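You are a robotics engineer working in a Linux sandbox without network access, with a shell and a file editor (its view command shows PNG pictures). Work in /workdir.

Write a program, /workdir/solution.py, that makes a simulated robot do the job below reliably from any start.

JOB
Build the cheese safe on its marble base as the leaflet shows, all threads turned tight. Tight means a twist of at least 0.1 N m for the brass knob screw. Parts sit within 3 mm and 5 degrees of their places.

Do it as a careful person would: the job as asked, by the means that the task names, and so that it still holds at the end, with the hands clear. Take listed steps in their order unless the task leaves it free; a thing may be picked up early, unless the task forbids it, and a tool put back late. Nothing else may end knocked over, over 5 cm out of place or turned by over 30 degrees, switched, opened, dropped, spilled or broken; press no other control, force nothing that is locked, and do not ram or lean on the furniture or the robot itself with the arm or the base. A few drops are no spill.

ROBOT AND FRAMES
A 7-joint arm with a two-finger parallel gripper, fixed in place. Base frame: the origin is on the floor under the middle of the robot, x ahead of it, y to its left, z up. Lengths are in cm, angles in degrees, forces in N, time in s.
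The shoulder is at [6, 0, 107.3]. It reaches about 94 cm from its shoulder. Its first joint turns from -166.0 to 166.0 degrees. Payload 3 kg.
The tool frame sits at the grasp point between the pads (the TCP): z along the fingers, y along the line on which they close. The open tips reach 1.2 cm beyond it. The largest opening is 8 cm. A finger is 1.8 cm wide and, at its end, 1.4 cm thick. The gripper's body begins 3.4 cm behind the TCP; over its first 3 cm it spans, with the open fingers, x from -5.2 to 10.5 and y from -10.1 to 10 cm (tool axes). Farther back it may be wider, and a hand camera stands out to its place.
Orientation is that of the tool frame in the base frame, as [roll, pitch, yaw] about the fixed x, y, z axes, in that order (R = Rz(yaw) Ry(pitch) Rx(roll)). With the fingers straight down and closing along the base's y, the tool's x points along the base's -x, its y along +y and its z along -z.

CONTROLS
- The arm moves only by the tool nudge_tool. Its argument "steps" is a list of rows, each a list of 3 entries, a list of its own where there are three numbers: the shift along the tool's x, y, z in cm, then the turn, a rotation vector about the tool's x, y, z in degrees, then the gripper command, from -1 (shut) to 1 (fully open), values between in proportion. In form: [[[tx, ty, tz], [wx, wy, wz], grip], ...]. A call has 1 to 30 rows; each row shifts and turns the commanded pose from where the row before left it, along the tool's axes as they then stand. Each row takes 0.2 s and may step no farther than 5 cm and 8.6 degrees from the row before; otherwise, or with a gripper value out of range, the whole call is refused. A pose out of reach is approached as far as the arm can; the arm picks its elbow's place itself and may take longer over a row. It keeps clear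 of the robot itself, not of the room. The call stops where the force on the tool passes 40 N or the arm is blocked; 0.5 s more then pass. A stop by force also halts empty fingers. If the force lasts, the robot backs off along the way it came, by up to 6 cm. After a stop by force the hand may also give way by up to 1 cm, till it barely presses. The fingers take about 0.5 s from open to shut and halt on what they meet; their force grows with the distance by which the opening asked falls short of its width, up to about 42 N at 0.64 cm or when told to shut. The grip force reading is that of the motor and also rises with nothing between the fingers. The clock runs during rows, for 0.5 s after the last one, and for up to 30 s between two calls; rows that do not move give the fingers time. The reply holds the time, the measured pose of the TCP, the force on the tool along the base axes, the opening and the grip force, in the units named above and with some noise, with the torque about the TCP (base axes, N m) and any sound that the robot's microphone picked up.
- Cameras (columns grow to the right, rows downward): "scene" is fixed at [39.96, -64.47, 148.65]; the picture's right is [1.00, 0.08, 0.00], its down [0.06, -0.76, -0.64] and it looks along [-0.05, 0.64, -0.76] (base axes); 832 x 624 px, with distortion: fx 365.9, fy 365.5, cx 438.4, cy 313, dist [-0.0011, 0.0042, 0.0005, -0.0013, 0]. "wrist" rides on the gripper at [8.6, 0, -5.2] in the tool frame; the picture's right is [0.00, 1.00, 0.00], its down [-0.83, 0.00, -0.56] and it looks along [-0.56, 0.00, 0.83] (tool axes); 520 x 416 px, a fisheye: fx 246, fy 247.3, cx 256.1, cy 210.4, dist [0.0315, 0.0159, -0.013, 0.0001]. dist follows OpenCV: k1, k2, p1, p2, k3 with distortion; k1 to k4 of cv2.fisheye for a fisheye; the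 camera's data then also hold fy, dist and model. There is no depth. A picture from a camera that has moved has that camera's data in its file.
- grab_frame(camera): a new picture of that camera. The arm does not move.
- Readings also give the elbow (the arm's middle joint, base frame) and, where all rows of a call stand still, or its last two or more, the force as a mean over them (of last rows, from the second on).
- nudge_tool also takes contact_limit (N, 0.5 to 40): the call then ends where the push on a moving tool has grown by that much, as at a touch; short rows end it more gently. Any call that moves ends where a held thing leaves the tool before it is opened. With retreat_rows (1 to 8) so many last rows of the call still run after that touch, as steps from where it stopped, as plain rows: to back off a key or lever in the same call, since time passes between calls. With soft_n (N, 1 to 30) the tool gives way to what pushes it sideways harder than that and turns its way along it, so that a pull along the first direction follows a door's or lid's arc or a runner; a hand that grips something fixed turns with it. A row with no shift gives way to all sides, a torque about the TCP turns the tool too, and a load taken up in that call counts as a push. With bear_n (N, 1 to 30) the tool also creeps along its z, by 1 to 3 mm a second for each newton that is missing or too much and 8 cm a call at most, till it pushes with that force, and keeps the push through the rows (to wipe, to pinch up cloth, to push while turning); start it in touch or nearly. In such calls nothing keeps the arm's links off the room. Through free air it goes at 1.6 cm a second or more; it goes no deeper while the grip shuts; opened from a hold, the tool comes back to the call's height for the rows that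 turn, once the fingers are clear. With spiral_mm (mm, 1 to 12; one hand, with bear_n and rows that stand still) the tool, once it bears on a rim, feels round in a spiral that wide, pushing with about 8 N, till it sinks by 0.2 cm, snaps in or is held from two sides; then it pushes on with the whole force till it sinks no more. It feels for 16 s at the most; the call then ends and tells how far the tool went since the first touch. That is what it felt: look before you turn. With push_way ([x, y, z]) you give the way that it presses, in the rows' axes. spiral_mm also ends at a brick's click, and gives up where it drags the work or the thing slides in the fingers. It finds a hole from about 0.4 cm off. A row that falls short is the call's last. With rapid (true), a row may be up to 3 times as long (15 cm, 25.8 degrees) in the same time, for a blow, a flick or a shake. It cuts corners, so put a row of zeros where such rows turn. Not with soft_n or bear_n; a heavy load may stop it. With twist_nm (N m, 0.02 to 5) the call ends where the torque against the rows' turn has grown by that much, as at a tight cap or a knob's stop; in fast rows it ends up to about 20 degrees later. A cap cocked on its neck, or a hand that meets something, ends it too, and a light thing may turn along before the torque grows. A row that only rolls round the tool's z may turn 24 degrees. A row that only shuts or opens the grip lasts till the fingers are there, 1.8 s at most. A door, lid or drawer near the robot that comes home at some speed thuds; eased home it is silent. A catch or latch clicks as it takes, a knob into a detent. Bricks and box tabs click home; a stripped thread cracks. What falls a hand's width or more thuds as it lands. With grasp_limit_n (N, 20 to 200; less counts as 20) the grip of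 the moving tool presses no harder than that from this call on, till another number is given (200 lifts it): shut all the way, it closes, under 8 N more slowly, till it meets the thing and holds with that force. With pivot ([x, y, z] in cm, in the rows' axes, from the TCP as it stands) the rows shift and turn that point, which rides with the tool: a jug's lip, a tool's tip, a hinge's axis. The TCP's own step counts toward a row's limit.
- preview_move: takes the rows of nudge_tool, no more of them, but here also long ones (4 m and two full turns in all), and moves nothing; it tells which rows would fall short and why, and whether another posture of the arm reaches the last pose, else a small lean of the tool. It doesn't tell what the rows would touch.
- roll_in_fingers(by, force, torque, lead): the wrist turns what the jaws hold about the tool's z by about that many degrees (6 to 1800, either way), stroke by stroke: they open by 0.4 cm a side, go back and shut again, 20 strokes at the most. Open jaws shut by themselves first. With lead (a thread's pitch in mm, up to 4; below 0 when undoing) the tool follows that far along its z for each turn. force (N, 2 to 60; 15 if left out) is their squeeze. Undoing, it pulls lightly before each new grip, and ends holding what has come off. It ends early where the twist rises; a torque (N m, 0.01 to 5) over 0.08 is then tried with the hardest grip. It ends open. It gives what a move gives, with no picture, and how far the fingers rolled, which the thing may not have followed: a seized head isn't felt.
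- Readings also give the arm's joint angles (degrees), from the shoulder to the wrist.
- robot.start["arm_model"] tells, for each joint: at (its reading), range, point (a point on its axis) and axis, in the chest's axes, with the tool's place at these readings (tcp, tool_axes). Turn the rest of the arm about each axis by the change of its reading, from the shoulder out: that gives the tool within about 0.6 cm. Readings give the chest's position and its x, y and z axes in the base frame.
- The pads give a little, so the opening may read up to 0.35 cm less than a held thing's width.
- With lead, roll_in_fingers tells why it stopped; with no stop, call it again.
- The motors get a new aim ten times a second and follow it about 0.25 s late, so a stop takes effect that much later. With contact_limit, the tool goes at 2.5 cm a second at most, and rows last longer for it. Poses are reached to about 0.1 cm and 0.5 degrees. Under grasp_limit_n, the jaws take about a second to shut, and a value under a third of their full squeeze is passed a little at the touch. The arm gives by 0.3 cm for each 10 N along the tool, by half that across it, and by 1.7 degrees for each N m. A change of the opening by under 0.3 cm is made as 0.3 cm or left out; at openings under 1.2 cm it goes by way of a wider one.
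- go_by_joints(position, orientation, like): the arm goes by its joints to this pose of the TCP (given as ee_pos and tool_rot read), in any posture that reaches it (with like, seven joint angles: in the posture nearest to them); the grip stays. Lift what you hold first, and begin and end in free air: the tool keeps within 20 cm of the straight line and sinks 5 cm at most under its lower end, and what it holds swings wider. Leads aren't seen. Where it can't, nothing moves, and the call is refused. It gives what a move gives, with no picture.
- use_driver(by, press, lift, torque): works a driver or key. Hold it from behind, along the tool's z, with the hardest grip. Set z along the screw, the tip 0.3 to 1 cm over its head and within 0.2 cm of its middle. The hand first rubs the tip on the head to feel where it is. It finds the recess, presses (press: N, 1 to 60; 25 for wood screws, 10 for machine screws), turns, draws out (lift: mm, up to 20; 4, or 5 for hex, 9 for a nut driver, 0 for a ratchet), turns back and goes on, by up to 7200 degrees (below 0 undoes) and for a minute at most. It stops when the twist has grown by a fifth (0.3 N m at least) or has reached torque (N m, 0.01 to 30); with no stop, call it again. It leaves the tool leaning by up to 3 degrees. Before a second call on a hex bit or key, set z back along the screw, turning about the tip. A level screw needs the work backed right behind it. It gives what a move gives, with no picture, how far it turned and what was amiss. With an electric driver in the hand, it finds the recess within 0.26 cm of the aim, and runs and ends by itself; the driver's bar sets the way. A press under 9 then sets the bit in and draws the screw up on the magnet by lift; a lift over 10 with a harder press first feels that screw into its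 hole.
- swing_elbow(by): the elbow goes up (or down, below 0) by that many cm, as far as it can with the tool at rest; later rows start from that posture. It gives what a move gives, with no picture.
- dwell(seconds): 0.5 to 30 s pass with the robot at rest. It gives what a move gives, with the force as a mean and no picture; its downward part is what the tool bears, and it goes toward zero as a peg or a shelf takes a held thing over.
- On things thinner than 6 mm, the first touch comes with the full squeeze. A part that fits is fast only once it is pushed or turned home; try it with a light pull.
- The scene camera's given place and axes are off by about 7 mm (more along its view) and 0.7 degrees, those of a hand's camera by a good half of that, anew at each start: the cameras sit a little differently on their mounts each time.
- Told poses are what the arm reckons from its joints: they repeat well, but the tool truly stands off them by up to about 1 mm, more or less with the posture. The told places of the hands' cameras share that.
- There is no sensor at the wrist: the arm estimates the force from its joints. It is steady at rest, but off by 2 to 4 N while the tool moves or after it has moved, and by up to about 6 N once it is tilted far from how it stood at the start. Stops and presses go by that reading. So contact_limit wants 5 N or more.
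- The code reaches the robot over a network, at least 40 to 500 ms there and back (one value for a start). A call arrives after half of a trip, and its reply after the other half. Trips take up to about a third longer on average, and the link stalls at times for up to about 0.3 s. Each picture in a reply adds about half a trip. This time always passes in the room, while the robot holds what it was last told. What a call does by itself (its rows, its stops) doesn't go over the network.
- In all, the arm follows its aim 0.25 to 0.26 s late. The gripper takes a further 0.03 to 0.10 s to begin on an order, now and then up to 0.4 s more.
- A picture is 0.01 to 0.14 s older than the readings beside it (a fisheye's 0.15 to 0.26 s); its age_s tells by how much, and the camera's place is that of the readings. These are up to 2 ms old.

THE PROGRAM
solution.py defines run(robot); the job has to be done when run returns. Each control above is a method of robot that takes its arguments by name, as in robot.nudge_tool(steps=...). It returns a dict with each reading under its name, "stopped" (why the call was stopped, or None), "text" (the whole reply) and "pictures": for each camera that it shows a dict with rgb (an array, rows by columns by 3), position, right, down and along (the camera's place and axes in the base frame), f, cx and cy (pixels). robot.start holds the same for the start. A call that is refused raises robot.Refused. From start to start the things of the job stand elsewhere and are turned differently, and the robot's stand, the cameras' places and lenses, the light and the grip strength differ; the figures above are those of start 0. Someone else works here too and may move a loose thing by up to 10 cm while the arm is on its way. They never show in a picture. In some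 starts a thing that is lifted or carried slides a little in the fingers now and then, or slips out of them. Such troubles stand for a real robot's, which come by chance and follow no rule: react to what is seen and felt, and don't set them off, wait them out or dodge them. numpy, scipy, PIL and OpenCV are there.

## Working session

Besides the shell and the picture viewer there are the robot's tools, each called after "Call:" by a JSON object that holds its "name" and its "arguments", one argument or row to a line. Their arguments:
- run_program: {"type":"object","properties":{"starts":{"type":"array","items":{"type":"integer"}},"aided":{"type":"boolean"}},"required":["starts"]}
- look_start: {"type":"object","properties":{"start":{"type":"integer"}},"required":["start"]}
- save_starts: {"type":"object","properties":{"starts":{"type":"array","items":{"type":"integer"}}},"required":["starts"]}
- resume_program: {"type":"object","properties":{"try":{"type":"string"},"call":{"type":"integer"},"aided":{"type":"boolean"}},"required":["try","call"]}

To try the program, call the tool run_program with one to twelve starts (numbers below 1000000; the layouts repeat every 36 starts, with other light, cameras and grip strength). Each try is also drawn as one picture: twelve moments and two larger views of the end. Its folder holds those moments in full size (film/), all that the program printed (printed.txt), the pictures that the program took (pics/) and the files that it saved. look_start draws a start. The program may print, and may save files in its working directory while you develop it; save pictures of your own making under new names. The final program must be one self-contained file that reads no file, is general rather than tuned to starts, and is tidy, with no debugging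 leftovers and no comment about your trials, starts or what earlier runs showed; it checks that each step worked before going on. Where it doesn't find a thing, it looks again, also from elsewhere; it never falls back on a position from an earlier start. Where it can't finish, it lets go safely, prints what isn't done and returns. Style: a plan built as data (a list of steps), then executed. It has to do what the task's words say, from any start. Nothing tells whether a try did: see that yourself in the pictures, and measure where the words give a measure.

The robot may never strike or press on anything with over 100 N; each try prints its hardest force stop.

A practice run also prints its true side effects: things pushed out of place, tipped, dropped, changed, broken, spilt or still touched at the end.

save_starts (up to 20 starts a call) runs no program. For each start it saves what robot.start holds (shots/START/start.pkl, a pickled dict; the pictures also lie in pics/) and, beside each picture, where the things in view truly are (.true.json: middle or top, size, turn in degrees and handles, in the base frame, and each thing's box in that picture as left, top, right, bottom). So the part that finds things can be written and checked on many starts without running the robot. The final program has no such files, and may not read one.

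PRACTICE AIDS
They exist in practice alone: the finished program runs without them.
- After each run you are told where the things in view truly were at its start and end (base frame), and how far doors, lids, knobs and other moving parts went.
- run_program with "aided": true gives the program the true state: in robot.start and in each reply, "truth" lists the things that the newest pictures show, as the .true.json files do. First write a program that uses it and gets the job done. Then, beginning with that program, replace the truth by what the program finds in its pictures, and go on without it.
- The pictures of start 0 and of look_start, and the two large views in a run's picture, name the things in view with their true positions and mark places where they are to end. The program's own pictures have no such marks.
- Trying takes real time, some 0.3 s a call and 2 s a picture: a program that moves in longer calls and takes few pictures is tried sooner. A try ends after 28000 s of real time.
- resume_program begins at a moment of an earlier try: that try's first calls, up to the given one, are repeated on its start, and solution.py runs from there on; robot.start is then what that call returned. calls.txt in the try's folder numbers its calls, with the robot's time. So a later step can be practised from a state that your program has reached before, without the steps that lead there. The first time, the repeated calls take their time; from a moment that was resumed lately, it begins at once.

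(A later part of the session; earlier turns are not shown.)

```bash
cd /workdir && cat src/h_hands.py
```

```text
# ---------------------------------------------------------------------------------- handling

class Handling(NamedTuple):
    """How a kind of part is held."""
    height: float       # of the grasp point over the foot of the standing part
    ledge: float        # of the surface under the fingertips over that foot
    width: float        # that the fingers read when they hold it
    opening: float      # of the fingers as they come in
    yaws: range         # the hand's possible headings in the part's frame
    tilts: tuple        # the hand's possible tilts
    play: tuple         # how much the part may shift and turn in the fingers, in the tool's axes
    pinches: tuple      # the heights at which it can be taken when it has fallen over


ANY_YAW, ANY_TILT = range(0, 360, 10), (0, 10, 15, -10, -15, -20, -24, -28, -32, -36, -40, -45)
ROUND_PLAY = (0.3, 0.1, 0.05, 0.5, 1, 0)
HANDLING = {
    "sleeve": Handling(3.3, 0.0, 2.3, 4.0, ANY_YAW, ANY_TILT, ROUND_PLAY, (2.1, 3.3)),
    "shelf": Handling(2.1, 0.6, 2.7, 4.4, ANY_YAW, ANY_TILT, ROUND_PLAY, ()),
    "post": Handling(10.5, 0.0, 2.17, 3.6, range(0, 360, 90), (0,), (0.2, 0.1, 0.04, 0.7, 1, 1), (8, 10.5, 6, 3)),
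    "panel": Handling(9.8, 0.0, 0.55, 2.2, range(180, 181), (0,), (0.2, 0.03, 0.04, 0.3, 0.7, 0.3), ()),
    "roof": Handling(2.55, ROOF_PLATE, 4.27, 6.4, ANY_YAW, ANY_TILT, (0.2, 0.1, 0.04, 0.3, 0.7, 1), ()),
    "knob": Handling(1.6, 0.0, 3.3, 5.0, ANY_YAW, ANY_TILT, ROUND_PLAY, (0.9,)),
    "screw": Handling(2.75, 1.3, 0.9, 2.4, range(0, 360, 5), (10, -10), (0.15, 0.05, 0.03, 0, 0, 0), (1.45, 0.6)),
    "driver": Handling(17.7, 0.0, 3.15, 5.0, range(90, 360, 180), (0,), (0.1, 0.05, 0.04, 0.7, 1, 0), (16.5, 18)),
}
# The turns that leave a part as it was.
SYMMETRIES = {"sleeve": [UPSIDE_DOWN], "post": [UPSIDE_DOWN], "panel": [turn(180 * axis) for axis in (X, Y, Z)]}
# Where on the pads a fallen part may be pinched, in the tool's frame.
PADS = [np.array([x, 0, z]) for x in (0, -0.35, 0.35, -0.62, 0.62) for z in (0, 0.45, 0.75, 0.92)]
HOLDER_HIGH = {"stand": SLAB, "rack": RACK_HIGH, "block": BLOCK_HIGH}
STEEPEST, STEEPEST_SHUT = np.cos(np.radians(72)), 0.72      # the fingers' least dip; the most of their shutting
SCOOP_TILT = 35
SLID_IN_FINGERS = grid(x=(1.0, 0.1), z=(2.0, 0.1), ry=(10, 1)) - (0, 0, 1.5, 0, 0, 0)
SPUN_IN_FINGERS = grid(x=(0.45, 0.15), z=(0.72, 0.12), ry=(7.5, 1.5), rz=(10, 1)) - (0, 0, 0.6, 0, 0, 0)
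LEANT_IN_HOLE, LEANT_IN_SLOT = grid(rx=(5, 0.4), ry=(5, 0.4)), grid(rx=(5, 0.25))
# Sideways offsets that are tried in turn when a part does not go in.
OFFSETS = [0.1 * np.array([x, y, 0]) for x, y in ((0, 0), (0, 0), (0, 1), (0, -1), (1, 0), (-1, 0), (1, 1), (-1, -1),
                                                  (1, -1), (-1, 1), (0, 2), (0, -2), (2, 0), (-2, 0))]


class Seat(NamedTuple):
    """Where a part can be put. A lift is the part's height over that place."""
    carrier: Thing      # None for the table
    place: Pose
    mouth: float        # the lift at which it enters
    drop: float = 0.0   # the highest lift at which it may be let go

    def pose(self, lift=0.0):
        return (self.carrier.pose @ self.place if self.carrier else self.place).raised(lift)

    def lift_of(self, part):
        return part.pose.p[2] - self.pose().p[2]

    def turned(self, step):
        """The seat with the part turned about its axis by each multiple of the step."""
        return [self._replace(place=self.place @ Pose(R=turn(yaw * Z))) for yaw in range(0, 360, step)]


def poses_of(part):
    """Poses that describe a part equally well: upright ones if there are any, else with a level y axis if it is round."""
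    poses = [turned_about_middle(part.shape, part.pose, R) for R in [np.eye(3)] + SYMMETRIES.get(part.kind, [])]
    if any(pose.lean < 15 for pose in poses) or part.kind not in ROUND + ("screw",):
        return [pose for pose in poses if pose.lean < 15] or poses
    return [pose @ Pose(R=turn((heading(pose.R[2]) + spin) * Z))
            for pose in poses for spin in ((0,) if pose.lean < 170 else (0, 30, 60))]


def lies_flat(pose):
    """Whether a panel's faces are too level for the fingers to shut on them."""
    return abs(pose.R[2, 1]) > STEEPEST_SHUT


def tipped_up(pose, share=1.0):
    """A flat panel, tipped up about its lower long edge by a share of the way to where it can be pinched."""
    side = -np.sign(pose.R[2, 1])
    rise = 90 - SCOOP_TILT - heading((abs(pose.R[2, 1]), pose.R[2, 2]))
    return pose @ Pose(0.3 * side * Y, turn(share * rise * side * X)) @ Pose(-0.3 * side * Y)


def scoop(pose, grasp):
    """The poses by which one open finger gets under a flat panel's edge and lifts it between the fingers."""
    tool = tipped_up(pose) @ grasp
    edge = np.array([grasp.p[0], -0.3 * np.sign(pose.R[2, 1]), PANEL_HIGH])
    arc = np.array([tipped_up(pose, share)(edge) for share in np.linspace(0, 1, 60)])
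    last = np.argmax(np.abs(tool.inverse()(arc)[:, 1]) < OPEN / 2)
    way = [tool.shifted(arc[last * third // 3] - arc[last]) for third in range(4)]
    beside = way[0].shifted(1.6 * pose.R[:, 2])
    return [beside.raised(4.5), beside] + way


def panel_grasps(pose):
    """Grasps along the upper long edge of a fallen panel. The camera sees it best from beyond its end."""
    flat = lies_flat(pose)
    for x, tilt in product((0, 1.5, 3, 4.2, 5.2, -3, -5.2), (0,) if flat else range(-70, 71, 10)):
        grasp = Pose((x, 0, PANEL_HIGH - 0.7), pointing(180, tilt))
        down = -((tipped_up(pose) if flat else pose) @ grasp).R[2, 2]
        if down > STEEPEST and pose.R[2, 2] > -0.3:
            yield 0.4 * (1 - down) + 0.02 * abs(x) + 0.4 * (x < 0) + 0.004 * abs(tilt), grasp


def grasps_of(part, pose):
    """The ways to hold a part that is at a pose, each as a cost and the tool's pose in the part's frame."""
    rule = HANDLING[part.kind]
    if part.kind == "panel" and part.fallen:
        yield from panel_grasps(pose)
    elif pose.lean < 15 or not rule.pinches:
        for tilt, yaw in product(rule.tilts, rule.yaws):
            tips = TIP * np.cos(np.radians(tilt)) + FINGER_HALF * np.sin(np.radians(abs(tilt)))
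            yield 0.006 * abs(tilt), Pose(max(rule.height, rule.ledge + tips + 0.12) * Z, pointing(yaw, tilt))
    else:
        for R in (pointing(yaw, tilt) for yaw in range(0, 360, 90) for tilt in range(-180, 180, 5)):
            _, slope, down = -pose.R[2] @ R
            if down > STEEPEST and abs(slope) < STEEPEST_SHUT:
                for (rank, height), pad in product(enumerate(rule.pinches), PADS):
                    yield 0.4 * (1 - down) + 0.05 * rank + 0.2 * pad @ pad, Pose(height * Z - R @ pad, R)


class Push(NamedTuple):
    """A straight push with the shut fingers."""
    cost: float
    start: Pose         # of the tool
    shift: np.ndarray
    end: Pose           # of the part


def laid_flat(part, pose, level):
    """A lying part's pose once it has come to rest on a level."""
    up = pose.R[:, 1 if part.kind == "panel" else np.abs(pose.R[2]).argmax()]
    flat = turned_about_middle(part.shape, pose, pose.R.T @ swing(up * np.sign(up[2]), Z) @ pose.R)
    return flat.raised(level - flat(part.shape.cloud)[:, 2].min())


class Pusher:
    """Foresees where pushes along a lying part's own axes would take it."""

    RUN_UP, LENGTHS = 0.8, np.arange(0, 36, 0.5)

    def __init__(self, part, scene):
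        self.part, self.relief, cloud = part, Relief(scene, 0), part.shape.cloud
        self.near, self.firm = self.relief.widened(1.25), self.relief.widened(-1.5)
        self.core = np.unique(np.clip(cloud, cloud.min(0) + 0.29, cloud.max(0) - 0.29).round(1), axis=0)
        self.hand = hand_cloud(0)[hand_cloud(0)[:, 2] > -6] - TIP * Z

    def pushes(self, pose):
        """All pushes from a pose."""
        rolls = self.part.kind in ROUND + ("screw", "driver") and 15 < pose.lean < 165
        for index, sign in product((2,) if rolls else range(3), (1, -1)):
            if abs(pose.R[2, index]) < 0.42 and np.ptp(self.core[:, index]) > 0.1:
                yield from self.along(pose, sign * pose.R[:, index], np.ptp(self.part.shape.cloud[:, index]) / 2)

    def along(self, pose, axis, half):
        ahead, middle, core = unit(axis * (1, 1, 0)), pose(self.part.shape.middle), pose(self.core)
        rear, shifts = middle - half * axis, self.LENGTHS[:, None] * ahead
        bodies = core + (shifts + self.LENGTHS[:, None] * max(axis[2], 0) * Z)[:, None]
        levels = self.relief.at(bodies).max(1)
        firm = (self.firm.at(middle + shifts) > levels - 0.1) & (levels > 0)
        open_way = np.logical_and.accumulate(self.relief.gap(bodies) > min(0, self.relief.gap(core)) - 0.05)
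        open_way[2:] &= np.logical_and.accumulate(levels > levels[0] - 0.5)[:-2]    # it drops away from the fingers
        propped = (abs(axis[2]) < 0.09) & ~firm[0] & (self.LENGTHS < 7) & (levels > levels[0] - 0.1)
        costs = 8 + self.LENGTHS + 0.5 * np.cumsum(self.near.gap(bodies) < 0)
        left = open_way & (firm | propped) & (self.LENGTHS > 0)
        for yaw in (0, 180, 90, 270) if left.any() else ():
            R = pointing(heading(ahead) + yaw)
            tip = rear * (1, 1, 0) - ((1.4 if yaw % 180 else FINGER_HALF) + self.RUN_UP) * ahead
            tips = tip + np.vstack([[0 * ahead], shifts[1:] + self.RUN_UP * ahead])
            heights = np.maximum.accumulate(0.2 - self.relief.gap(self.hand @ R.T + tips[:, None]))
            radii = np.linalg.norm((tips - SHOULDER)[:, :2], axis=1)
            can = np.logical_and.accumulate((heights < rear[2] + 0.05) & (radii > 30) & (radii < 79))
            if spare_roll(Pose(tip, R)) > 25:
                for i in np.flatnonzero(left & can):
                    moved = pose.shifted(shifts[i])
                    yield Push(costs[i] + 2 * (yaw % 180 > 0), Pose(tip + (max(heights[i], rear[2] - 1) + TIP) * Z, R),
                               tips[i] - tip, laid_flat(self.part, moved, levels[i]) if firm[i] else moved)
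                left &= ~can

    def looks_free(self, pose):
        """Whether a finger could get under a panel's long edge, or down on both sides of another part."""
        if self.part.kind == "panel":
            spots = pose([(x, 0, z) for x in range(-5, 6, 2) for z in (-0.6, PANEL_HIGH + 0.6)])
            return (spots[:, 2] - self.near.at(spots)).max() > 2.2
        spots = pose(self.part.shape.middle) + 2.5 * np.array([X, Y, -X, -Y])
        return self.near.gap(spots) > 0 and self.firm.at(spots).min() > 0

    def search(self, pose, possible):
        """Where runs of pushes lead, the cheapest first, as (first push, pose). The first push has to be possible."""
        order, seen, expanded = count(), set(), set()
        queue = sorted((push.cost, next(order), push, push.end) for push in self.pushes(pose) if possible(push))
        while queue and len(expanded) < 500:
            cost, _, first, end = heappop(queue)
            fine, coarse = (tuple(np.round((end.p - pose.p) / step)) for step in (0.5, 2.5))
            if fine not in seen and self.looks_free(end):
                yield first, end
            for push in self.pushes(end) if coarse not in expanded else ():
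                heappush(queue, (cost + push.cost, next(order), first, push.end))
            seen.add(fine)
            expanded.add(coarse)


class Hands:
    """Taking parts and putting them in."""

    def __init__(self, bench):
        self.arm, self.bench = bench.arm, bench
        self.goals = self.bound_for = None      # the seats that the part in hand may go to, and the chosen one
        self.mishaps = 0                        # since that part was taken

    @property
    def held(self):
        return next(iter(self.bench.load(self.arm)), None)

    def see(self, thing, station):
        """Looks at a thing from over a station, and finds it again if it was moved."""
        for _ in range(3):
            view = self.bench.look_from(station())
            if self.bench.confirm(thing.ground, view):
                return view
            self.bench.find_again(thing.ground)
        raise Trouble(f"the {thing.ground.kind} could not be measured")

    # Choosing a grasp

    def tip_gap(self, tools, opening, others):
        """How far the fingertips stay from the table and from the other things."""
        corners = rectangle(2 * FINGER_HALF, opening) + rectangle(2 * FINGER_HALF, opening + 2.8)
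        tips = np.vstack([tool([(x, y, TIP) for x, y in corners]) for tool in tools])
        return min(self.bench.table_gap(tips), -others.depths(tips).max())

    def ease(self, tools, opening, others, floor=-np.inf):
        """How comfortably the arm comes down through the poses: 1 with room to spare, below 0 where it can't.

        It looks no further once the result is below the floor.
        """
        bench = self.bench

        def measures():
            for tool in tools[::-1]:
                yield 4 * bench.table_gap(tool(finger_cloud(opening)))
                yield bench.table_gap(tool(BODY_CLOUD))
                yield min(spare_reach(tool) / 1.3, spare_room(tool) / 2, spare_roll(tool) / 12)
                yield wrist_of(tool)[2] - LINK_RADIUS - 1 - bench.table_z
            yield 4 * self.tip_gap(tools, opening, others)
            for tool in tools[::-1] + [within_reach(tools[0].raised(7))]:
                yield clearance(tool, opening, others.cloud) / 1.5

        ease = 1.0
        for measure in measures():
            ease = min(ease, measure)
            if ease < floor:
                break
        return ease

    def way_in(self, part, pose, grasp):
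        """The fingers' opening and the poses by which they come to a grasp on a part that is at a pose."""
        tool, opening = pose @ grasp, HANDLING[part.kind].opening
        if part.kind == "screw" and not part.fallen:
            return opening, [tool.shifted(3 * part.carrier.pose.R @ -Y + 2 * Z), tool]
        if part.kind == "panel" and lies_flat(pose):
            return OPEN, scoop(pose, grasp)
        return opening, [tool.varied([0, 0, -4.5, 0, 0, 0]), tool]

    def best_seat(self, part, grasp, seats, others, floor=-np.inf):
        """The easiest of the seats to reach with a grasp, with its ease; None if all are below the floor."""
        best = floor, None
        for seat in seats:
            up = seat.place.R[2] @ grasp.R
            if -up[2] > STEEPEST - 0.1 and abs(up[1]) < 0.2:
                tools = [seat.pose(lift) @ grasp for lift in (seat.mouth + 0.5, seat.drop)]
                cost = 0.0002 * abs(wrist_roll(tools[0]))
                ease = self.ease(tools, HANDLING[part.kind].opening, others, best[0] + cost) - cost
                best = max(best, (ease, seat), key=lambda entry: entry[0])
        return best

    def best_grasp(self, part, seats, least):
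        """The best way to take a part to one of the seats: its ease, the part's pose and the grasp from that pose."""
        others = self.bench.surroundings(part)
        in_holder = part.kind == "screw" and not part.fallen
< truncated lines 279-335 >
...n be grasped."""
        others, was = self.bench.surroundings(part), poses_of(part)[0]

        def possible(push):
            way = [push.start.shifted(share * push.shift) for share in (0, 0.5, 1)]
            return self.ease(way, 0, others, 0.15) > 0.15

        try:
            for push, part.pose in islice(Pusher(part, self.bench.scene(part)).search(was, possible), 300):
                if part.kind != "panel" or self.best_grasp(part, self.rests(part), 0.6)[2]:
                    dbg("push", part.kind, push.shift, "from", was(part.shape.middle), "toward", part.pose(part.shape.middle), push.start.p)
                    return push
        finally:
            part.pose = was
        raise Trouble(f"the hand cannot get at the {part.kind}")

    def dislodge(self, part):
        """Pushes a part once. A long push toward the table's edge stops short, for a look."""
        arm, bench, push = self.arm, self.bench, self.best_push(part)
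        wary = norm(push.shift) > 8 and bench.from_edge(push.end(part.shape.middle)) < 5
        shift = push.shift - 4 * wary * unit(push.shift)
        arm.grip(0)
        bench.fly(push.start)
        arm.creep(push.start)
        arm.feel(push.start.shifted(shift), 9, 0.5)
        part.pose = push.end.shifted((arm.pose.p - push.start.p - push.shift) * (1, 1, 0))
        arm.move(arm.aim.shifted(-0.6 * unit(shift)))
        arm.lift(5, 9)
        arm.grip(OPEN)
        part.lost = not bench.examine(part)
        if part.lost:
            raise Trouble(f"the {part.kind} went astray when it was pushed")

    # Taking a part

    def come_near(self, part, seats):
        """Brings the open hand close to a part, measuring it on the way, and returns the grasp."""
        arm, bench = self.arm, self.bench
        for _ in range(8):
            grasp, planned = self.plan(part, seats), part.pose
            if not grasp:
                if not part.fallen:
                    break
                self.dislodge(part)
                continue
            opening = self.way_in(part, part.pose, grasp)[0]
            arm.grip(opening if part.kind == "screw" else min(OPEN, opening + 2))

            def before():
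                return self.way_in(part, part.pose, grasp)[1][0]

            views = [self.see(part, before)]
            if planned.gap(part.pose)[0] < 1.0 and planned.gap(part.pose)[1] < 10:
                arm.creep(before())
                views.append(arm.picture())
                if bench.confirm(part.ground, views[-1], 0.2):
                    if part.kind == "panel" and not part.fallen:
                        part.pose = bench.fit(part, views, (0.1, 0.03, 0.02, 1, 0, 0.3), moves=LEANT_IN_SLOT).pose
                    if part.colours is None:
                        bench.learn_colours(part, views)
                    return grasp
        raise Trouble(f"the hand cannot get at the {part.kind} or at its place")

    def pick(self, part, seats):
        """Takes a part in such a way that it can go into one of the seats, or come nearer to that."""
        arm, rule, holder = self.arm, HANDLING[part.kind], part.carrier
        if holder and not part.home:
            part.home = Seat(holder, part.place, HOLDER_HIGH[holder.kind] - part.place.p[2])
        grasp = self.come_near(part, seats)
        opening, (before, *way, tool) = self.way_in(part, part.pose, grasp)
        arm.grip(opening)
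        arm.move(before)
        for pose in way:
            arm.creep(pose)
        if self.tip_gap([tool], opening, self.bench.surroundings(part)) < (0.4 if part.kind == "screw" else 0.2):
            arm.creep(tool.raised(0.5))
            if arm.feel(tool.raised(-0.75), pace=0.1):
                raise Trouble(f"the fingers did not meet what the {part.kind} rests on")
            arm.move(arm.aim.raised(0.1))
        else:
            arm.creep(tool)
        arm.grip(0)
        dbg("width", part.kind, arm.width)
        if not rule.width - (0.5 if part.fallen else 0.25) < arm.width < rule.width + 0.25:
            arm.grip(opening)
            arm.creep(tool.varied([0, 0, -3, 0, 0, 0]) if way else before)
            if part.fallen:
                part.lost = True
            raise Trouble(f"the fingers missed the {part.kind}")
        # The shutting fingers centre the part between them and square it up.
        miss = tool.inverse() @ arm.pose
        part.place = (grasp @ Pose(miss.p * (1, 0, 1), turn(turn_of(miss.R) * Y))).inverse()
        part.carrier, self.bound_for, self.mishaps = arm, None, 0
        if holder or part.fallen:
            arm.lift(part.home.mouth + 0.9 if holder else 2)
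        if part.kind == "screw" and holder:
            arm.creep(arm.aim.shifted(before.p - tool.p), 15)

    def measure_hold(self, part, view):
        """Measures how a part sits in the fingers."""
        if self.arm.width < 0.25:
            raise Trouble(f"the {part.kind} is no longer in the fingers")
        view.blockers, grasp, cloud = [], part.place.inverse(), part.shape.cloud
        odd = part.fallen and tilt_of(grasp) > 16
        shape = (FALLEN_SHAPES if odd else HELD_SHAPES)[part.kind]
        play = (0.15, 0.04, 0.15, 0.5, 2, 0) if odd else HANDLING[part.kind].play
        pinch = part.pose(np.clip(grasp.p, cloud.min(0) + 0.2, cloud.max(0) - 0.2))
        level = Pose(pinch, turn((heading(view.tool.R[:, 1]) - 90) * Z))
        if part.kind == "screw":
            fit = fit_pose([view], shape, part.pose, play, level, reaches=(3, 2, 1.5))
        else:
            overlap = part.pose(cloud)[:, 2].max() - view.tool.p[2] + 1.5
            fit = fit_pose([view], shape, part.pose, play, level, SLID_IN_FINGERS[SLID_IN_FINGERS[:, 2] > -overlap])
        if part.kind == "roof" and fit.quality < 0.8:
            fit = fit_pose([view], shape, part.pose, (0.1, 0.1, 0.1, 0.3, 0.7, 1), level, SPUN_IN_FINGERS)
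        dbg_fit(part.kind, [view], shape, part.pose, fit, "held")
        if fit.quality > 0.45:
            part.pose = fit.pose

    # Putting it in

    def lookout(self, part, carrier, tool):
        """A pose near the tool's from which the carrier shows past the part in the fingers."""
        view, shape, ahead = self.arm.last_view, self.bench.outline_of(carrier), toward(hand_yaw(tool.R))

        def merit(pose):
            count = len(view.imagined(pose, [(part.shape, pose @ part.place)]).sight(shape, carrier.pose)[0])
            return min(count, 90) - norm(pose.p - tool.p)

        return max((within_reach(tool.shifted(by * ahead)) for by in range(3, 22, 2)), key=merit)

    def release_lift(self, part, seat):
        """The least lift at which the hand is still clear of what is around a seat."""
        others, opening, lift = self.bench.surroundings(part), HANDLING[part.kind].opening, seat.drop
        while lift > 0.05 and self.ease([seat.pose(lift - 0.1) @ part.place.inverse()], opening, others, 0.45) > 0.45:
            lift -= 0.1
        return lift

    def insert(self, part):
        """Brings the held part over one of its goals, lowers it until it is in, and lets go."""
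        arm, bench = self.arm, self.bench
        seat = self.bound_for = self.best_seat(part, part.place.inverse(), self.goals, bench.surroundings(part))[1]
        if seat is None:
            raise Trouble(f"the {part.kind} has turned in the fingers")
        carrier, in_sight = seat.carrier, seat.carrier and part.kind != "roof"

        def tool(lift, offset=np.zeros(3)):
            return seat.pose(lift).shifted(turn(seat.pose().yaw * Z) @ offset) @ part.place.inverse()

        if in_sight:
            view = self.see(carrier, lambda: tool(seat.mouth))
        else:
            if carrier:
                self.see(carrier, lambda: self.lookout(part, carrier, tool(seat.mouth + 6.8)))
            view = bench.look_from(tool(seat.mouth))
        self.measure_hold(part, view)
        bench.fly(tool(seat.mouth))
        arm.creep(tool(seat.mouth + 0.5))
        for offset in OFFSETS:
            view = arm.picture()
            self.measure_hold(part, view)
            if in_sight and not bench.confirm(carrier, view, 0.15):
                raise Trouble(f"the {carrier.kind} is not under the {part.kind}")
            arm.move(tool(seat.mouth + 0.3, offset))
            if not arm.feel(tool(seat.mouth - 0.6, offset), 7, 0.15):
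                dbg("stuck", part.kind, offset, seat.pose(seat.mouth).inverse()(part.pose.p))
                if not carrier:
                    return self.let_go(part, seat)
            if seat.lift_of(part) < seat.mouth - 0.42:
                release = self.release_lift(part, seat)
                arm.feel(tool(release if release > 0.05 else -0.35, offset), 9 if carrier else 6, 0.4 if carrier else 0.15)
                dbg("down", part.kind, offset, release, seat.lift_of(part) - release)
                if seat.lift_of(part) < release + 0.25 or not carrier:
                    return self.let_go(part, seat)
            arm.creep(arm.aim.raised(seat.mouth + 0.5 - seat.lift_of(part)), 20)
        raise Trouble(f"the {part.kind} does not go in")

    def let_go(self, part, seat):
        """Leaves a part in its seat. It counts as lost unless it is then seen there."""
        arm = self.arm
        arm.grip(HANDLING[part.kind].opening)
        part.place, part.carrier, part.fallen = seat.place, seat.carrier, not seat.carrier
        arm.lift(6, 9)
        if part.fallen:
            arm.grip(OPEN)
            part.lost = not self.bench.examine(part)
        elif part.kind != "screw":
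            part.lost = not self.sits(part, arm.picture())

    def sits(self, part, view):
        """Whether a picture shows a part at its place."""
        if part.kind == "screw":
            head = part.pose(np.c_[patch(0.4), np.full(len(patch(0.4)), SCREW_HIGH - 0.1)])
            sign = Clues([view], self.bench.scene(part), part).at(head).mean()
            dbg("screw colour", sign)
            return sign > 0.15
        if part.kind == "driver":
            return self.bench.fit(part, [view], (0.1, 0.1, 0.1, 0.7, 0.7, 0), frame=part.pose.raised(2),
                                  moves=LEANT_IN_HOLE).quality > 0.45
        fit = self.bench.fit(part, [view], (0.08, 0.08, 0.15, 0, 0, 0))
        return fit.quality > 0.5 and abs(fit.x[2]) < 0.3

    def transfer(self, part, seats):
        """Gets a part into one of the seats, by way of resting places where one grasp won't do."""
        for _ in range(5):
            if part.lost:
                self.retrieve(part)
            if part.carrier is seats[0].carrier:
                return
            if part is not self.held:
                self.pick(part, seats)
            self.insert(part)
        raise Trouble(f"the {part.kind} did not get to its place")

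    def touch(self, point, R):
        """The height over the table at which the shut fingertips meet something at a point."""
        arm, tool = self.arm, Pose(point + TIP * Z, R)
        arm.grip(0)
        arm.creep(tool.raised(1.5))
        arm.feel(tool.raised(-0.6), 7, 0.15)
        height = arm.pose.p[2] - TIP - self.bench.table_z
        arm.move(arm.aim.raised(2))
        return height

    # After a mishap

    def recover(self):
        """Gets the hand clear. A part that it still holds is kept the first time, and set down the next."""
        arm, part = self.arm, self.held
        arm.grip(0 if part else min(OPEN, max(arm.opening, arm.width + 1.5)))
        if part and arm.width < 0.25:
            part.hand_to(None)
            part.lost = True
        arm.lift(2.5, 20)
        self.mishaps += 1
        if self.held and self.mishaps > 1:
            self.set_down(part)

    def set_down(self, part):
        self.goals = self.rests(part)
        self.insert(part)

    def retrieve(self, part):
        """Finds a part that got away: in its seat, back in its holder or wherever it fell."""
        arm, bench = self.arm, self.bench
        part.hand_to(None)
        fell = part.pose
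        bench.fly(arm.aim)
        arm.grip(OPEN)
        for seat in (self.bound_for, part.home):
            if seat and seat.carrier and norm((seat.pose().p - fell.p)[:2]) < 3:
                view = self.see(seat.carrier, lambda: Pose(seat.pose().p, pointing(azimuth(fell.p))))
                part.place, part.carrier = seat.place, seat.carrier
                if self.sits(part, view):
                    part.lost = part.fallen = False
                    return
                part.place, part.carrier = fell, None
        bench.trace(part)

    # Bringing things within reach

    def make_way(self, holder, lack, most, *hold):
        """If lack() is above zero, slides a holder over free table, by so much at the most, to where it is not."""
        bench, was = self.bench, holder.pose
        if lack() <= 0:
            return
        cloud, half = bench.surroundings(holder, *bench.load(holder)).cloud, holder.shape.cloud[:, :2].max(0)

        def merit(shift):
            beyond = [np.abs(was.shifted(share * shift).inverse()(cloud)[:, :2]) - half for share in (0.3, 0.65, 1)]
            corners = was.shifted(shift)([(x, y, 0) for x, y in rectangle(*2 * half)])
            room = min(1.5, min(map(bench.from_edge, corners)) + 1, *(b.max(1).min() for b in beyond))
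            if room < 0:
                return -np.inf
            holder.pose = was.shifted(shift)
            return room - 0.1 * norm(shift) - 3 * max(lack() + 0.5, 0)

        shift = max([np.zeros(3)] + [length * toward(angle) for length in np.linspace(most / 9, most, 9)
                                     for angle in range(0, 360, 15)], key=merit)
        dbg("make way", holder.kind, shift, merit(shift), lack())
        holder.pose = was
        if not shift.any():
            raise Trouble(f"there is no room to slide the {holder.kind}")
        self.slide(holder, shift, *hold)

    def slide(self, holder, shift, grasps, width, *gripped):
        """Slides a holder over the table by one of the grasps, given in its frame."""
        arm, bench, opening = self.arm, self.bench, min(OPEN, width + 2)
        others = bench.surroundings(holder, *gripped)

        def merit(grasp):
            tool = holder.pose @ grasp
            return (min(self.ease([tool], opening, others), spare_reach(tool.shifted(shift)))
                    - 0.002 * abs(wrist_roll(tool)) - 0.004 * tilt_of(tool))

        grasp = max(grasps, key=merit)
        dbg("slide", holder.kind, shift, merit(grasp), tilt_of(grasp))
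        arm.grip(opening)
        self.see(holder, lambda: holder.pose @ grasp)
        arm.creep(within_reach((holder.pose @ grasp).raised(4), 0.3))
        arm.creep(holder.pose @ grasp)
        arm.grip(0)
        start = arm.pose.p
        if abs(arm.width - width) < 0.3:
            arm.feel(arm.aim.shifted(shift), 30, 0.25)
        arm.grip(opening)
        holder.pose = holder.pose.shifted((arm.pose.p - start) * (1, 1, 0))
        arm.lift(5, 9)
        self.see(holder, lambda: holder.pose @ grasp)
```

```bash
cd /workdir && sed -n 276,338p src/h_hands.py; cat src/i_job.py
```

```text
        """The best way to take a part to one of the seats: its ease, the part's pose and the grasp from that pose."""
        others = self.bench.surroundings(part)
        in_holder = part.kind == "screw" and not part.fallen
        beside = self.bench.surroundings(part, part.carrier) if in_holder else others
        ups = np.array([seat.place.R[2] for seat in seats])
        options = [(cost + 0.0002 * abs(wrist_roll(pose @ grasp)), pose, grasp) for pose in poses_of(part)
                   for cost, grasp in grasps_of(part, pose) if (-ups @ grasp.R[:, 2]).max() > STEEPEST]
        merit, best = -np.inf, (least, None, None)
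        for cost, pose, grasp in sorted(options, key=lambda option: option[0]):
            floor = max(least, merit + cost)
            if floor > 0.98:
                break
            opening, way = self.way_in(part, pose, grasp)
            ease = self.ease(way, opening, beside, floor)
            if pose.lean >= 15 and part.kind not in ("shelf", "roof") and ease > floor:
                ease = min(ease, clearance(grasp, opening, part.shape.cloud) / 0.6)
            if ease > floor:
                ease = min(ease, self.best_seat(part, grasp, seats, others, floor)[0])
            if ease > floor:
                merit, best = ease - cost, (ease, pose, grasp)
        return best

    def rests(self, part):
        """Where a part can be set down upright."""
        if part.kind in ("panel", "screw", "driver"):
            return part.home.turned(180 if part.kind == "panel" else 30)
        return [seat for spot in self.bench.free_spots(part) for seat in Seat(None, Pose(spot), 0.7).turned(30)]

    def beds(self, part):
        """Where a fallen part can be laid down so that a slanting hand gets at its top."""
        others, rule, beds = self.bench.surroundings(part), HANDLING[part.kind], []
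        for spot in self.bench.free_spots(part) if rule.pinches else ():
            for yaw in range(0, 360, 30):
                R = turn(yaw * Z) @ turn(90 * Y)
                bed = Pose(spot - R @ part.shape.middle + part.shape.cloud[:, 0].max() * Z, R)
                tools = [Pose(bed(rule.pinches[0] * Z) + 2 * Z, pointing(yaw + flip, tilt))
                         for flip, tilt in ((180, 40), (0, -50))]
                if max(self.ease([tool], rule.opening, others, 0.6) for tool in tools) > 0.6:
                    beds += Seat(None, bed, 0.7).turned(90)
        return beds

    def plan(self, part, seats):
        """A grasp for the given seats, or else for places from which to take the part anew; None if there is none."""
        over = part.fallen and 15 < part.pose.lean < (165 if part.kind in SYMMETRIES else 181)
        choices = [lambda: [] if over and part.kind == "post" else seats]
        if part.fallen:
            choices += [lambda: self.rests(part), lambda: self.beds(part) if over else []]
        for least in (0.2, 0.0) if part.fallen else (-0.4,):
            for goals in (choice() for choice in choices):
                _, pose, grasp = self.best_grasp(part, goals, least) if goals else (least, None, None)
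                if grasp:
                    dbg("grasp", part.kind, "yaw", hand_yaw(grasp.R), "tilt", tilt_of(grasp), (_, tilt_of(pose @ grasp), pose.lean), grasp.p, "to", goals[0].carrier and goals[0].carrier.kind, goals[0].place.lean)
                    part.pose, self.goals = pose, goals
                    return grasp
        return None

    # Pushing a part to where it can be taken

    def best_push(self, part):
        """The first of the pushes that take a part to where it can be grasped."""
        others, was = self.bench.surroundings(part), poses_of(part)[0]

        def possible(push):

# --------------------------------------------------------------------------------------- job

KNOB_TOP = KNOB_SEAT + KNOB_HIGH
POST_TOP = SOCKET_FLOOR + POST_HIGH
# For the parts that go over the rod: the height of the foot at the end, and the farthest that it may drop.
ON_ROD = {"sleeve": (SLAB, 11), "shelf": (SLAB + SLEEVE_HIGH, 7), "roof": (ROOF_SEAT, 0), "knob": (KNOB_SEAT, 0.3)}
TWIST = 0.35            # N m, for the knob screw
ROD_GRASPS = [Pose((ROD_TOP - 1.6) * Z, pointing(yaw, tilt)) for yaw in ANY_YAW for tilt in (0, 15, 30)]
BLOCK_GRASPS = [Pose((0, -4.3, 4.0), pointing(yaw, sign * tilt))
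                for yaw, sign in ((90, 1), (-90, -1)) for tilt in range(0, 46, 5)]


def lack_of_reach(points):
    """By how much the farthest of the points is too far for a hand that points straight down."""
    return 0.4 - min(spare_reach(Pose(point, DOWN)) for point in points)


class Job:
    """The steps of the job. Each raises Trouble if it did not work, and can then be run again."""

    def __init__(self, robot):
        self.robot, self.arm = robot, Arm(robot)
        self.bench = Bench(self.arm)
        self.hands = Hands(self.bench)
        self.base = self.views = self.block_was = None

    def find_base(self):
        bench = self.bench
        self.views = bench.survey()
        bench.things, bench.table_z = [], table_height_of(self.views)
        bench.table_tint = table_tint_of(self.views, bench.table_z)
        if not bench.discover("base", bench.chart(self.views), rough=True):
            raise Trouble("the base was not found")
        self.base = bench.one("base")
        if not bench.calibrate():
            raise Trouble("the base could not be measured")

    def find_parts(self):
        bench = self.bench
        chart = bench.chart(self.views or bench.survey(turned=-8))
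        self.views = None
        bench.find_table(chart)
        missing = [kind for kind in LOOKS if not bench.all(kind) and not bench.discover(kind, chart)]
        if set(missing) - {"leaflet"}:
            raise Trouble("not found: " + ", ".join(missing))

    def slide_on(self, kind):
        """Puts a part over the rod; first slides the base aside if the rod is in the arm's way to it."""
        hands, part, (height, drop) = self.hands, self.bench.one(kind), ON_ROD[kind]
        seats = Seat(self.base, Pose(height * Z), ROD_TOP - height, drop).turned(90 if kind == "roof" else 30)
        if kind != "knob" and not (part.carrier or part.lost or part.fallen):
            hands.make_way(self.base, lambda: 0.1 - hands.best_grasp(part, seats, -1)[0], 12, ROD_GRASPS, 1.3)
        hands.transfer(part, seats)

    def bring_base_near(self):
        """Draws the base nearer by its rod if the hand could not get over its far side."""
        over = [SOCKET * toward(yaw) + (POST_TOP + PANEL_HIGH + 0.5) * Z for yaw in range(0, 360, 90)]
        self.hands.make_way(self.base, lambda: lack_of_reach(self.base.pose(over)), 14, ROD_GRASPS, 1.3)

    def clear_knob(self):
        """Slides the knob away from the base if the finished safe would leave the hand no room to take it."""
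        knob = self.bench.one("knob")

        def lack():
            return 4.8 - norm(np.maximum(np.abs(self.base.pose.inverse()(knob.pose.p)[:2]) - 9.2, 0))

        self.hands.make_way(knob, lack, 9, [grasp for _, grasp in grasps_of(knob, Pose())], HANDLING["knob"].width)

    def next_of(self, kind):
        """Of the parts of a kind that are not in the safe, one that is astray, or else the nearest."""
        return min((part for part in self.bench.all(kind) if part.lost or part.carrier is not self.base),
                   key=lambda part: (isinstance(part.carrier, Thing) and not part.lost, norm(part.pose.p - SHOULDER)))

    def views_round(self, thing):
        self.arm.grip(OPEN)
        return [self.hands.see(thing, lambda: Pose(thing.pose.p, pointing(azimuth(thing.pose.p) + yaw)))
                for yaw in (-35, 55, 145)]

    def read_grooves(self):
        """Finds which way each post's grooves face."""
        bench, stand = self.bench, self.bench.one("stand")
        views = self.views_round(stand)
        for post in bench.load(stand):
            fits = [bench.fit(post, views, (0.15, 0.15, 0.03, 0.5, 0.5, 2), post.pose @ Pose.upright((0, 0, 0), yaw))
                    for yaw in range(0, 360, 90)]
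            post.pose = max(fits, key=lambda fit: fit.quality).pose

    def set_post(self, corner):
        x, y = corner
        place = Pose.upright((x, y, SOCKET_FLOOR), heading((-x, -y)) - 45)
        self.hands.transfer(self.next_of("post"), [Seat(self.base, place, SLAB - SOCKET_FLOOR)])

    def measure_posts(self):
        views = self.views_round(self.base)
        for post in self.bench.all("post"):
            post.pose = self.bench.fit(post, views, (0.02, 0.02, 0.02, 0.5, 0.5, 1)).pose

    def bring_rack_near(self):
        """Draws the rack nearer by its nearest panel if the hand could not get at the farthest."""
        rack, rule, panel = self.bench.one("rack"), HANDLING["panel"], self.next_of("panel")
        tops = [(x, y, RACK_HIGH + rule.height + 0.9) for x, y in SLOTS]
        grasps = [panel.place @ Pose(rule.height * Z, pointing(yaw)) for yaw in (0, 180)]
        self.hands.make_way(rack, lambda: lack_of_reach(rack.pose(tops)), 4.5, grasps, rule.width, panel)

    def set_panel(self, side):
        tops = [min((post.place(POST_HIGH * Z) for post in self.bench.all("post")),
                    key=lambda top: norm(top[:2] - CORNERS[corner % 4])) for corner in (side, side + 1)]
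        place = Pose.upright((*(tops[0] + tops[1])[:2] / 2, SLAB), heading(tops[1] - tops[0]))
        self.hands.transfer(self.next_of("panel"), Seat(self.base, place, POST_TOP - SLAB, 3).turned(180))

    def bring_block_near(self):
        """Draws the screwdriver's block nearer if the hand could not lift the screwdriver out."""
        block, driver = self.bench.one("block"), self.bench.one("driver")
        lifted, was = [(HANDLING["driver"].height + BLOCK_HIGH + 0.4) * Z], block.pose
        if lack_of_reach(driver.pose(lifted)) > 0:
            self.block_was = self.block_was or was
            self.hands.make_way(block, lambda: lack_of_reach(driver.pose(lifted)), 9, BLOCK_GRASPS, 5.9)

    def push_block_back(self):
        block = self.bench.one("block")
        if self.block_was and norm(self.block_was.p - block.pose.p) > 2.5:
            self.hands.slide(block, (self.block_was.p - block.pose.p) * (1, 1, 0), BLOCK_GRASPS, 5.9)

    def set_screw(self):
        """Puts the screw into the knob, turns it down with the fingers and feels how high its head stands."""
        arm, hands, base, screw = self.arm, self.hands, self.base, self.bench.one("screw")
        hands.transfer(screw, Seat(base, Pose((KNOB_TOP - 0.9) * Z), 0.9, 0.4).turned(30))

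        def tool():
            return Pose(base.pose((KNOB_TOP + 1.75) * Z), pointing(azimuth(base.pose.p) + 45))

        hands.see(base, tool)
        arm.grip(2.2)
        arm.creep(tool().raised(3))
        self.bench.confirm(base, arm.picture(), 0.15)
        arm.move(tool().raised(3))
        arm.creep(tool())
        arm.grip(0)
        if arm.width < 0.25:
            screw.lost = True
            raise Trouble("the screw is not in the knob")
        for _ in range(3):
            arm.note(self.robot.roll_in_fingers(by=720, force=15, torque=0.06, lead=0.8))
            if arm.stopped:
                break
        arm.grip(2.2)
        arm.lift(4, 9)
        top = hands.touch(base.pose((KNOB_TOP + 0.4) * Z), tool().R) - KNOB_TOP
        dbg("screw top", top)
        screw.lost = top < 0.15
        if not 0.15 < top < 0.65:
            raise Trouble("the screw did not run in")
        screw.place = Pose((KNOB_TOP - 1.3) * Z)

    def take_driver(self):
        """Takes the screwdriver from its block, along its axis."""
        arm, bench, hands, driver = self.arm, self.bench, self.hands, self.bench.one("driver")
        if driver.home:
            hands.transfer(driver, hands.rests(driver))
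        arm.grip(OPEN)
        views = []
        for yaw in (0, 90):
            R = min((pointing(driver.pose.yaw + yaw + flip) for flip in (0, 180)),
                    key=lambda R: abs(wrist_roll(Pose(driver.pose.p, R)) - 45))
            views.append(hands.see(driver, lambda: Pose(driver.pose.p - 2 * toward(hand_yaw(R)), R)))
        home = driver.home or Seat(driver.carrier, driver.place, BLOCK_HIGH - driver.place.p[2], 0.5)
        driver.pose = bench.fit(driver, views, (0.1, 0.1, 0.05, 0.7, 0.7, 0), frame=driver.pose.raised(2),
                                moves=LEANT_IN_HOLE).pose
        driver.home = home
        hands.pick(driver, home.turned(180))

    def tighten(self):
        arm, bench, hands, base, driver = self.arm, self.bench, self.hands, self.base, self.bench.one("driver")
        rule = HANDLING["driver"]
        self.take_driver()

        def tool(offset=np.zeros(3)):
            R = pointing(azimuth(base.pose.p) + 45)
            return Pose(base.pose(offset + (KNOB_TOP + 1.0) * Z) - R @ driver.place.p, R)

        def check_hold(view):
            hands.measure_hold(driver, view)
            if arm.width < rule.width - 0.3 or tilt_of(driver.place) > 3:
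                raise Trouble("the screwdriver has shifted in the fingers")

        check_hold(hands.see(base, tool))
        for offset in OFFSETS[:6]:
            arm.creep(tool())
            view = arm.picture()
            check_hold(view)
            bench.confirm(base, view, 0.15)
            arm.move(tool(offset))
            reply = self.robot.use_driver(by=720, press=10, lift=4, torque=TWIST)
            arm.note(reply)
            depth = driver.pose.p[2] - base.pose.p[2] - KNOB_TOP
            dbg("driven", reply.get("turned"), arm.stopped, depth)
            arm.move(arm.aim.raised(1.5))
            if "twist" in (reply["stopped"] or "") and depth < 0.15:
                return
        raise Trouble("the screw did not come tight")

    def return_driver(self):
        driver = self.bench.one("driver")
        self.hands.transfer(driver, self.hands.rests(driver))

    def withdraw(self):
        """Sets down what the hand still holds, and takes the hand up and away."""
        arm, part = self.arm, self.hands.held
        if part:
            spot = next(self.bench.free_spots(part))
            self.bench.fly(Pose(spot, arm.aim.R))
            arm.feel(arm.aim.raised(spot[2] - part.pose(part.shape.cloud)[:, 2].min() - 1), 7, 0.3)
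            arm.grip(HANDLING[part.kind].opening)
            part.hand_to(None)
        self.bench.fly(arm.aim)


PLAN = ([("find the base", Job.find_base), ("find the parts", Job.find_parts),
         ("slide the sleeve over the rod", Job.slide_on, "sleeve"),
         ("slide the shelf over the rod", Job.slide_on, "shelf"),
         ("bring the base within reach", Job.bring_base_near), ("make room round the knob", Job.clear_knob),
         ("see how the posts are turned", Job.read_grooves)]
        + [(f"set post {i + 1}", Job.set_post, corner) for i, corner in enumerate(CORNERS)]
        + [("measure the posts", Job.measure_posts), ("bring the panels within reach", Job.bring_rack_near)]
        + [(f"slide in panel {side + 1}", Job.set_panel, side) for side in range(4)]
        + [("put on the roof", Job.slide_on, "roof"), ("put on the knob", Job.slide_on, "knob"),
           ("bring the screwdriver within reach", Job.bring_block_near),
           ("run the screw into the knob", Job.set_screw), ("tighten the screw", Job.tighten),
           ("put the screwdriver back", Job.return_driver), ("push its block back", Job.push_block_back),
           ("take the hand away", Job.withdraw)])


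def attempt(job, name, step, *arguments):
    """Runs a step until it has worked, eight times at the most; tells whether it did."""
    dbg_step(job, name)
    for failures in range(8):
        try:
            if failures:
                job.hands.recover()
            step(job, *arguments)
            return True
        except (Trouble, job.robot.Refused) as trouble:
            print(f"{name}: {trouble}")
            dbg("TROUBLE", name, trouble)
    return False


def run(robot):
    job = Job(robot)
    for index, entry in enumerate(PLAN):
        if not attempt(job, *entry):
            attempt(job, *PLAN[-1])
            print("Not done: " + "; ".join(name for name, *_ in PLAN[index:-1]) + ".")
            return
    print("The cheese safe is built.")
```

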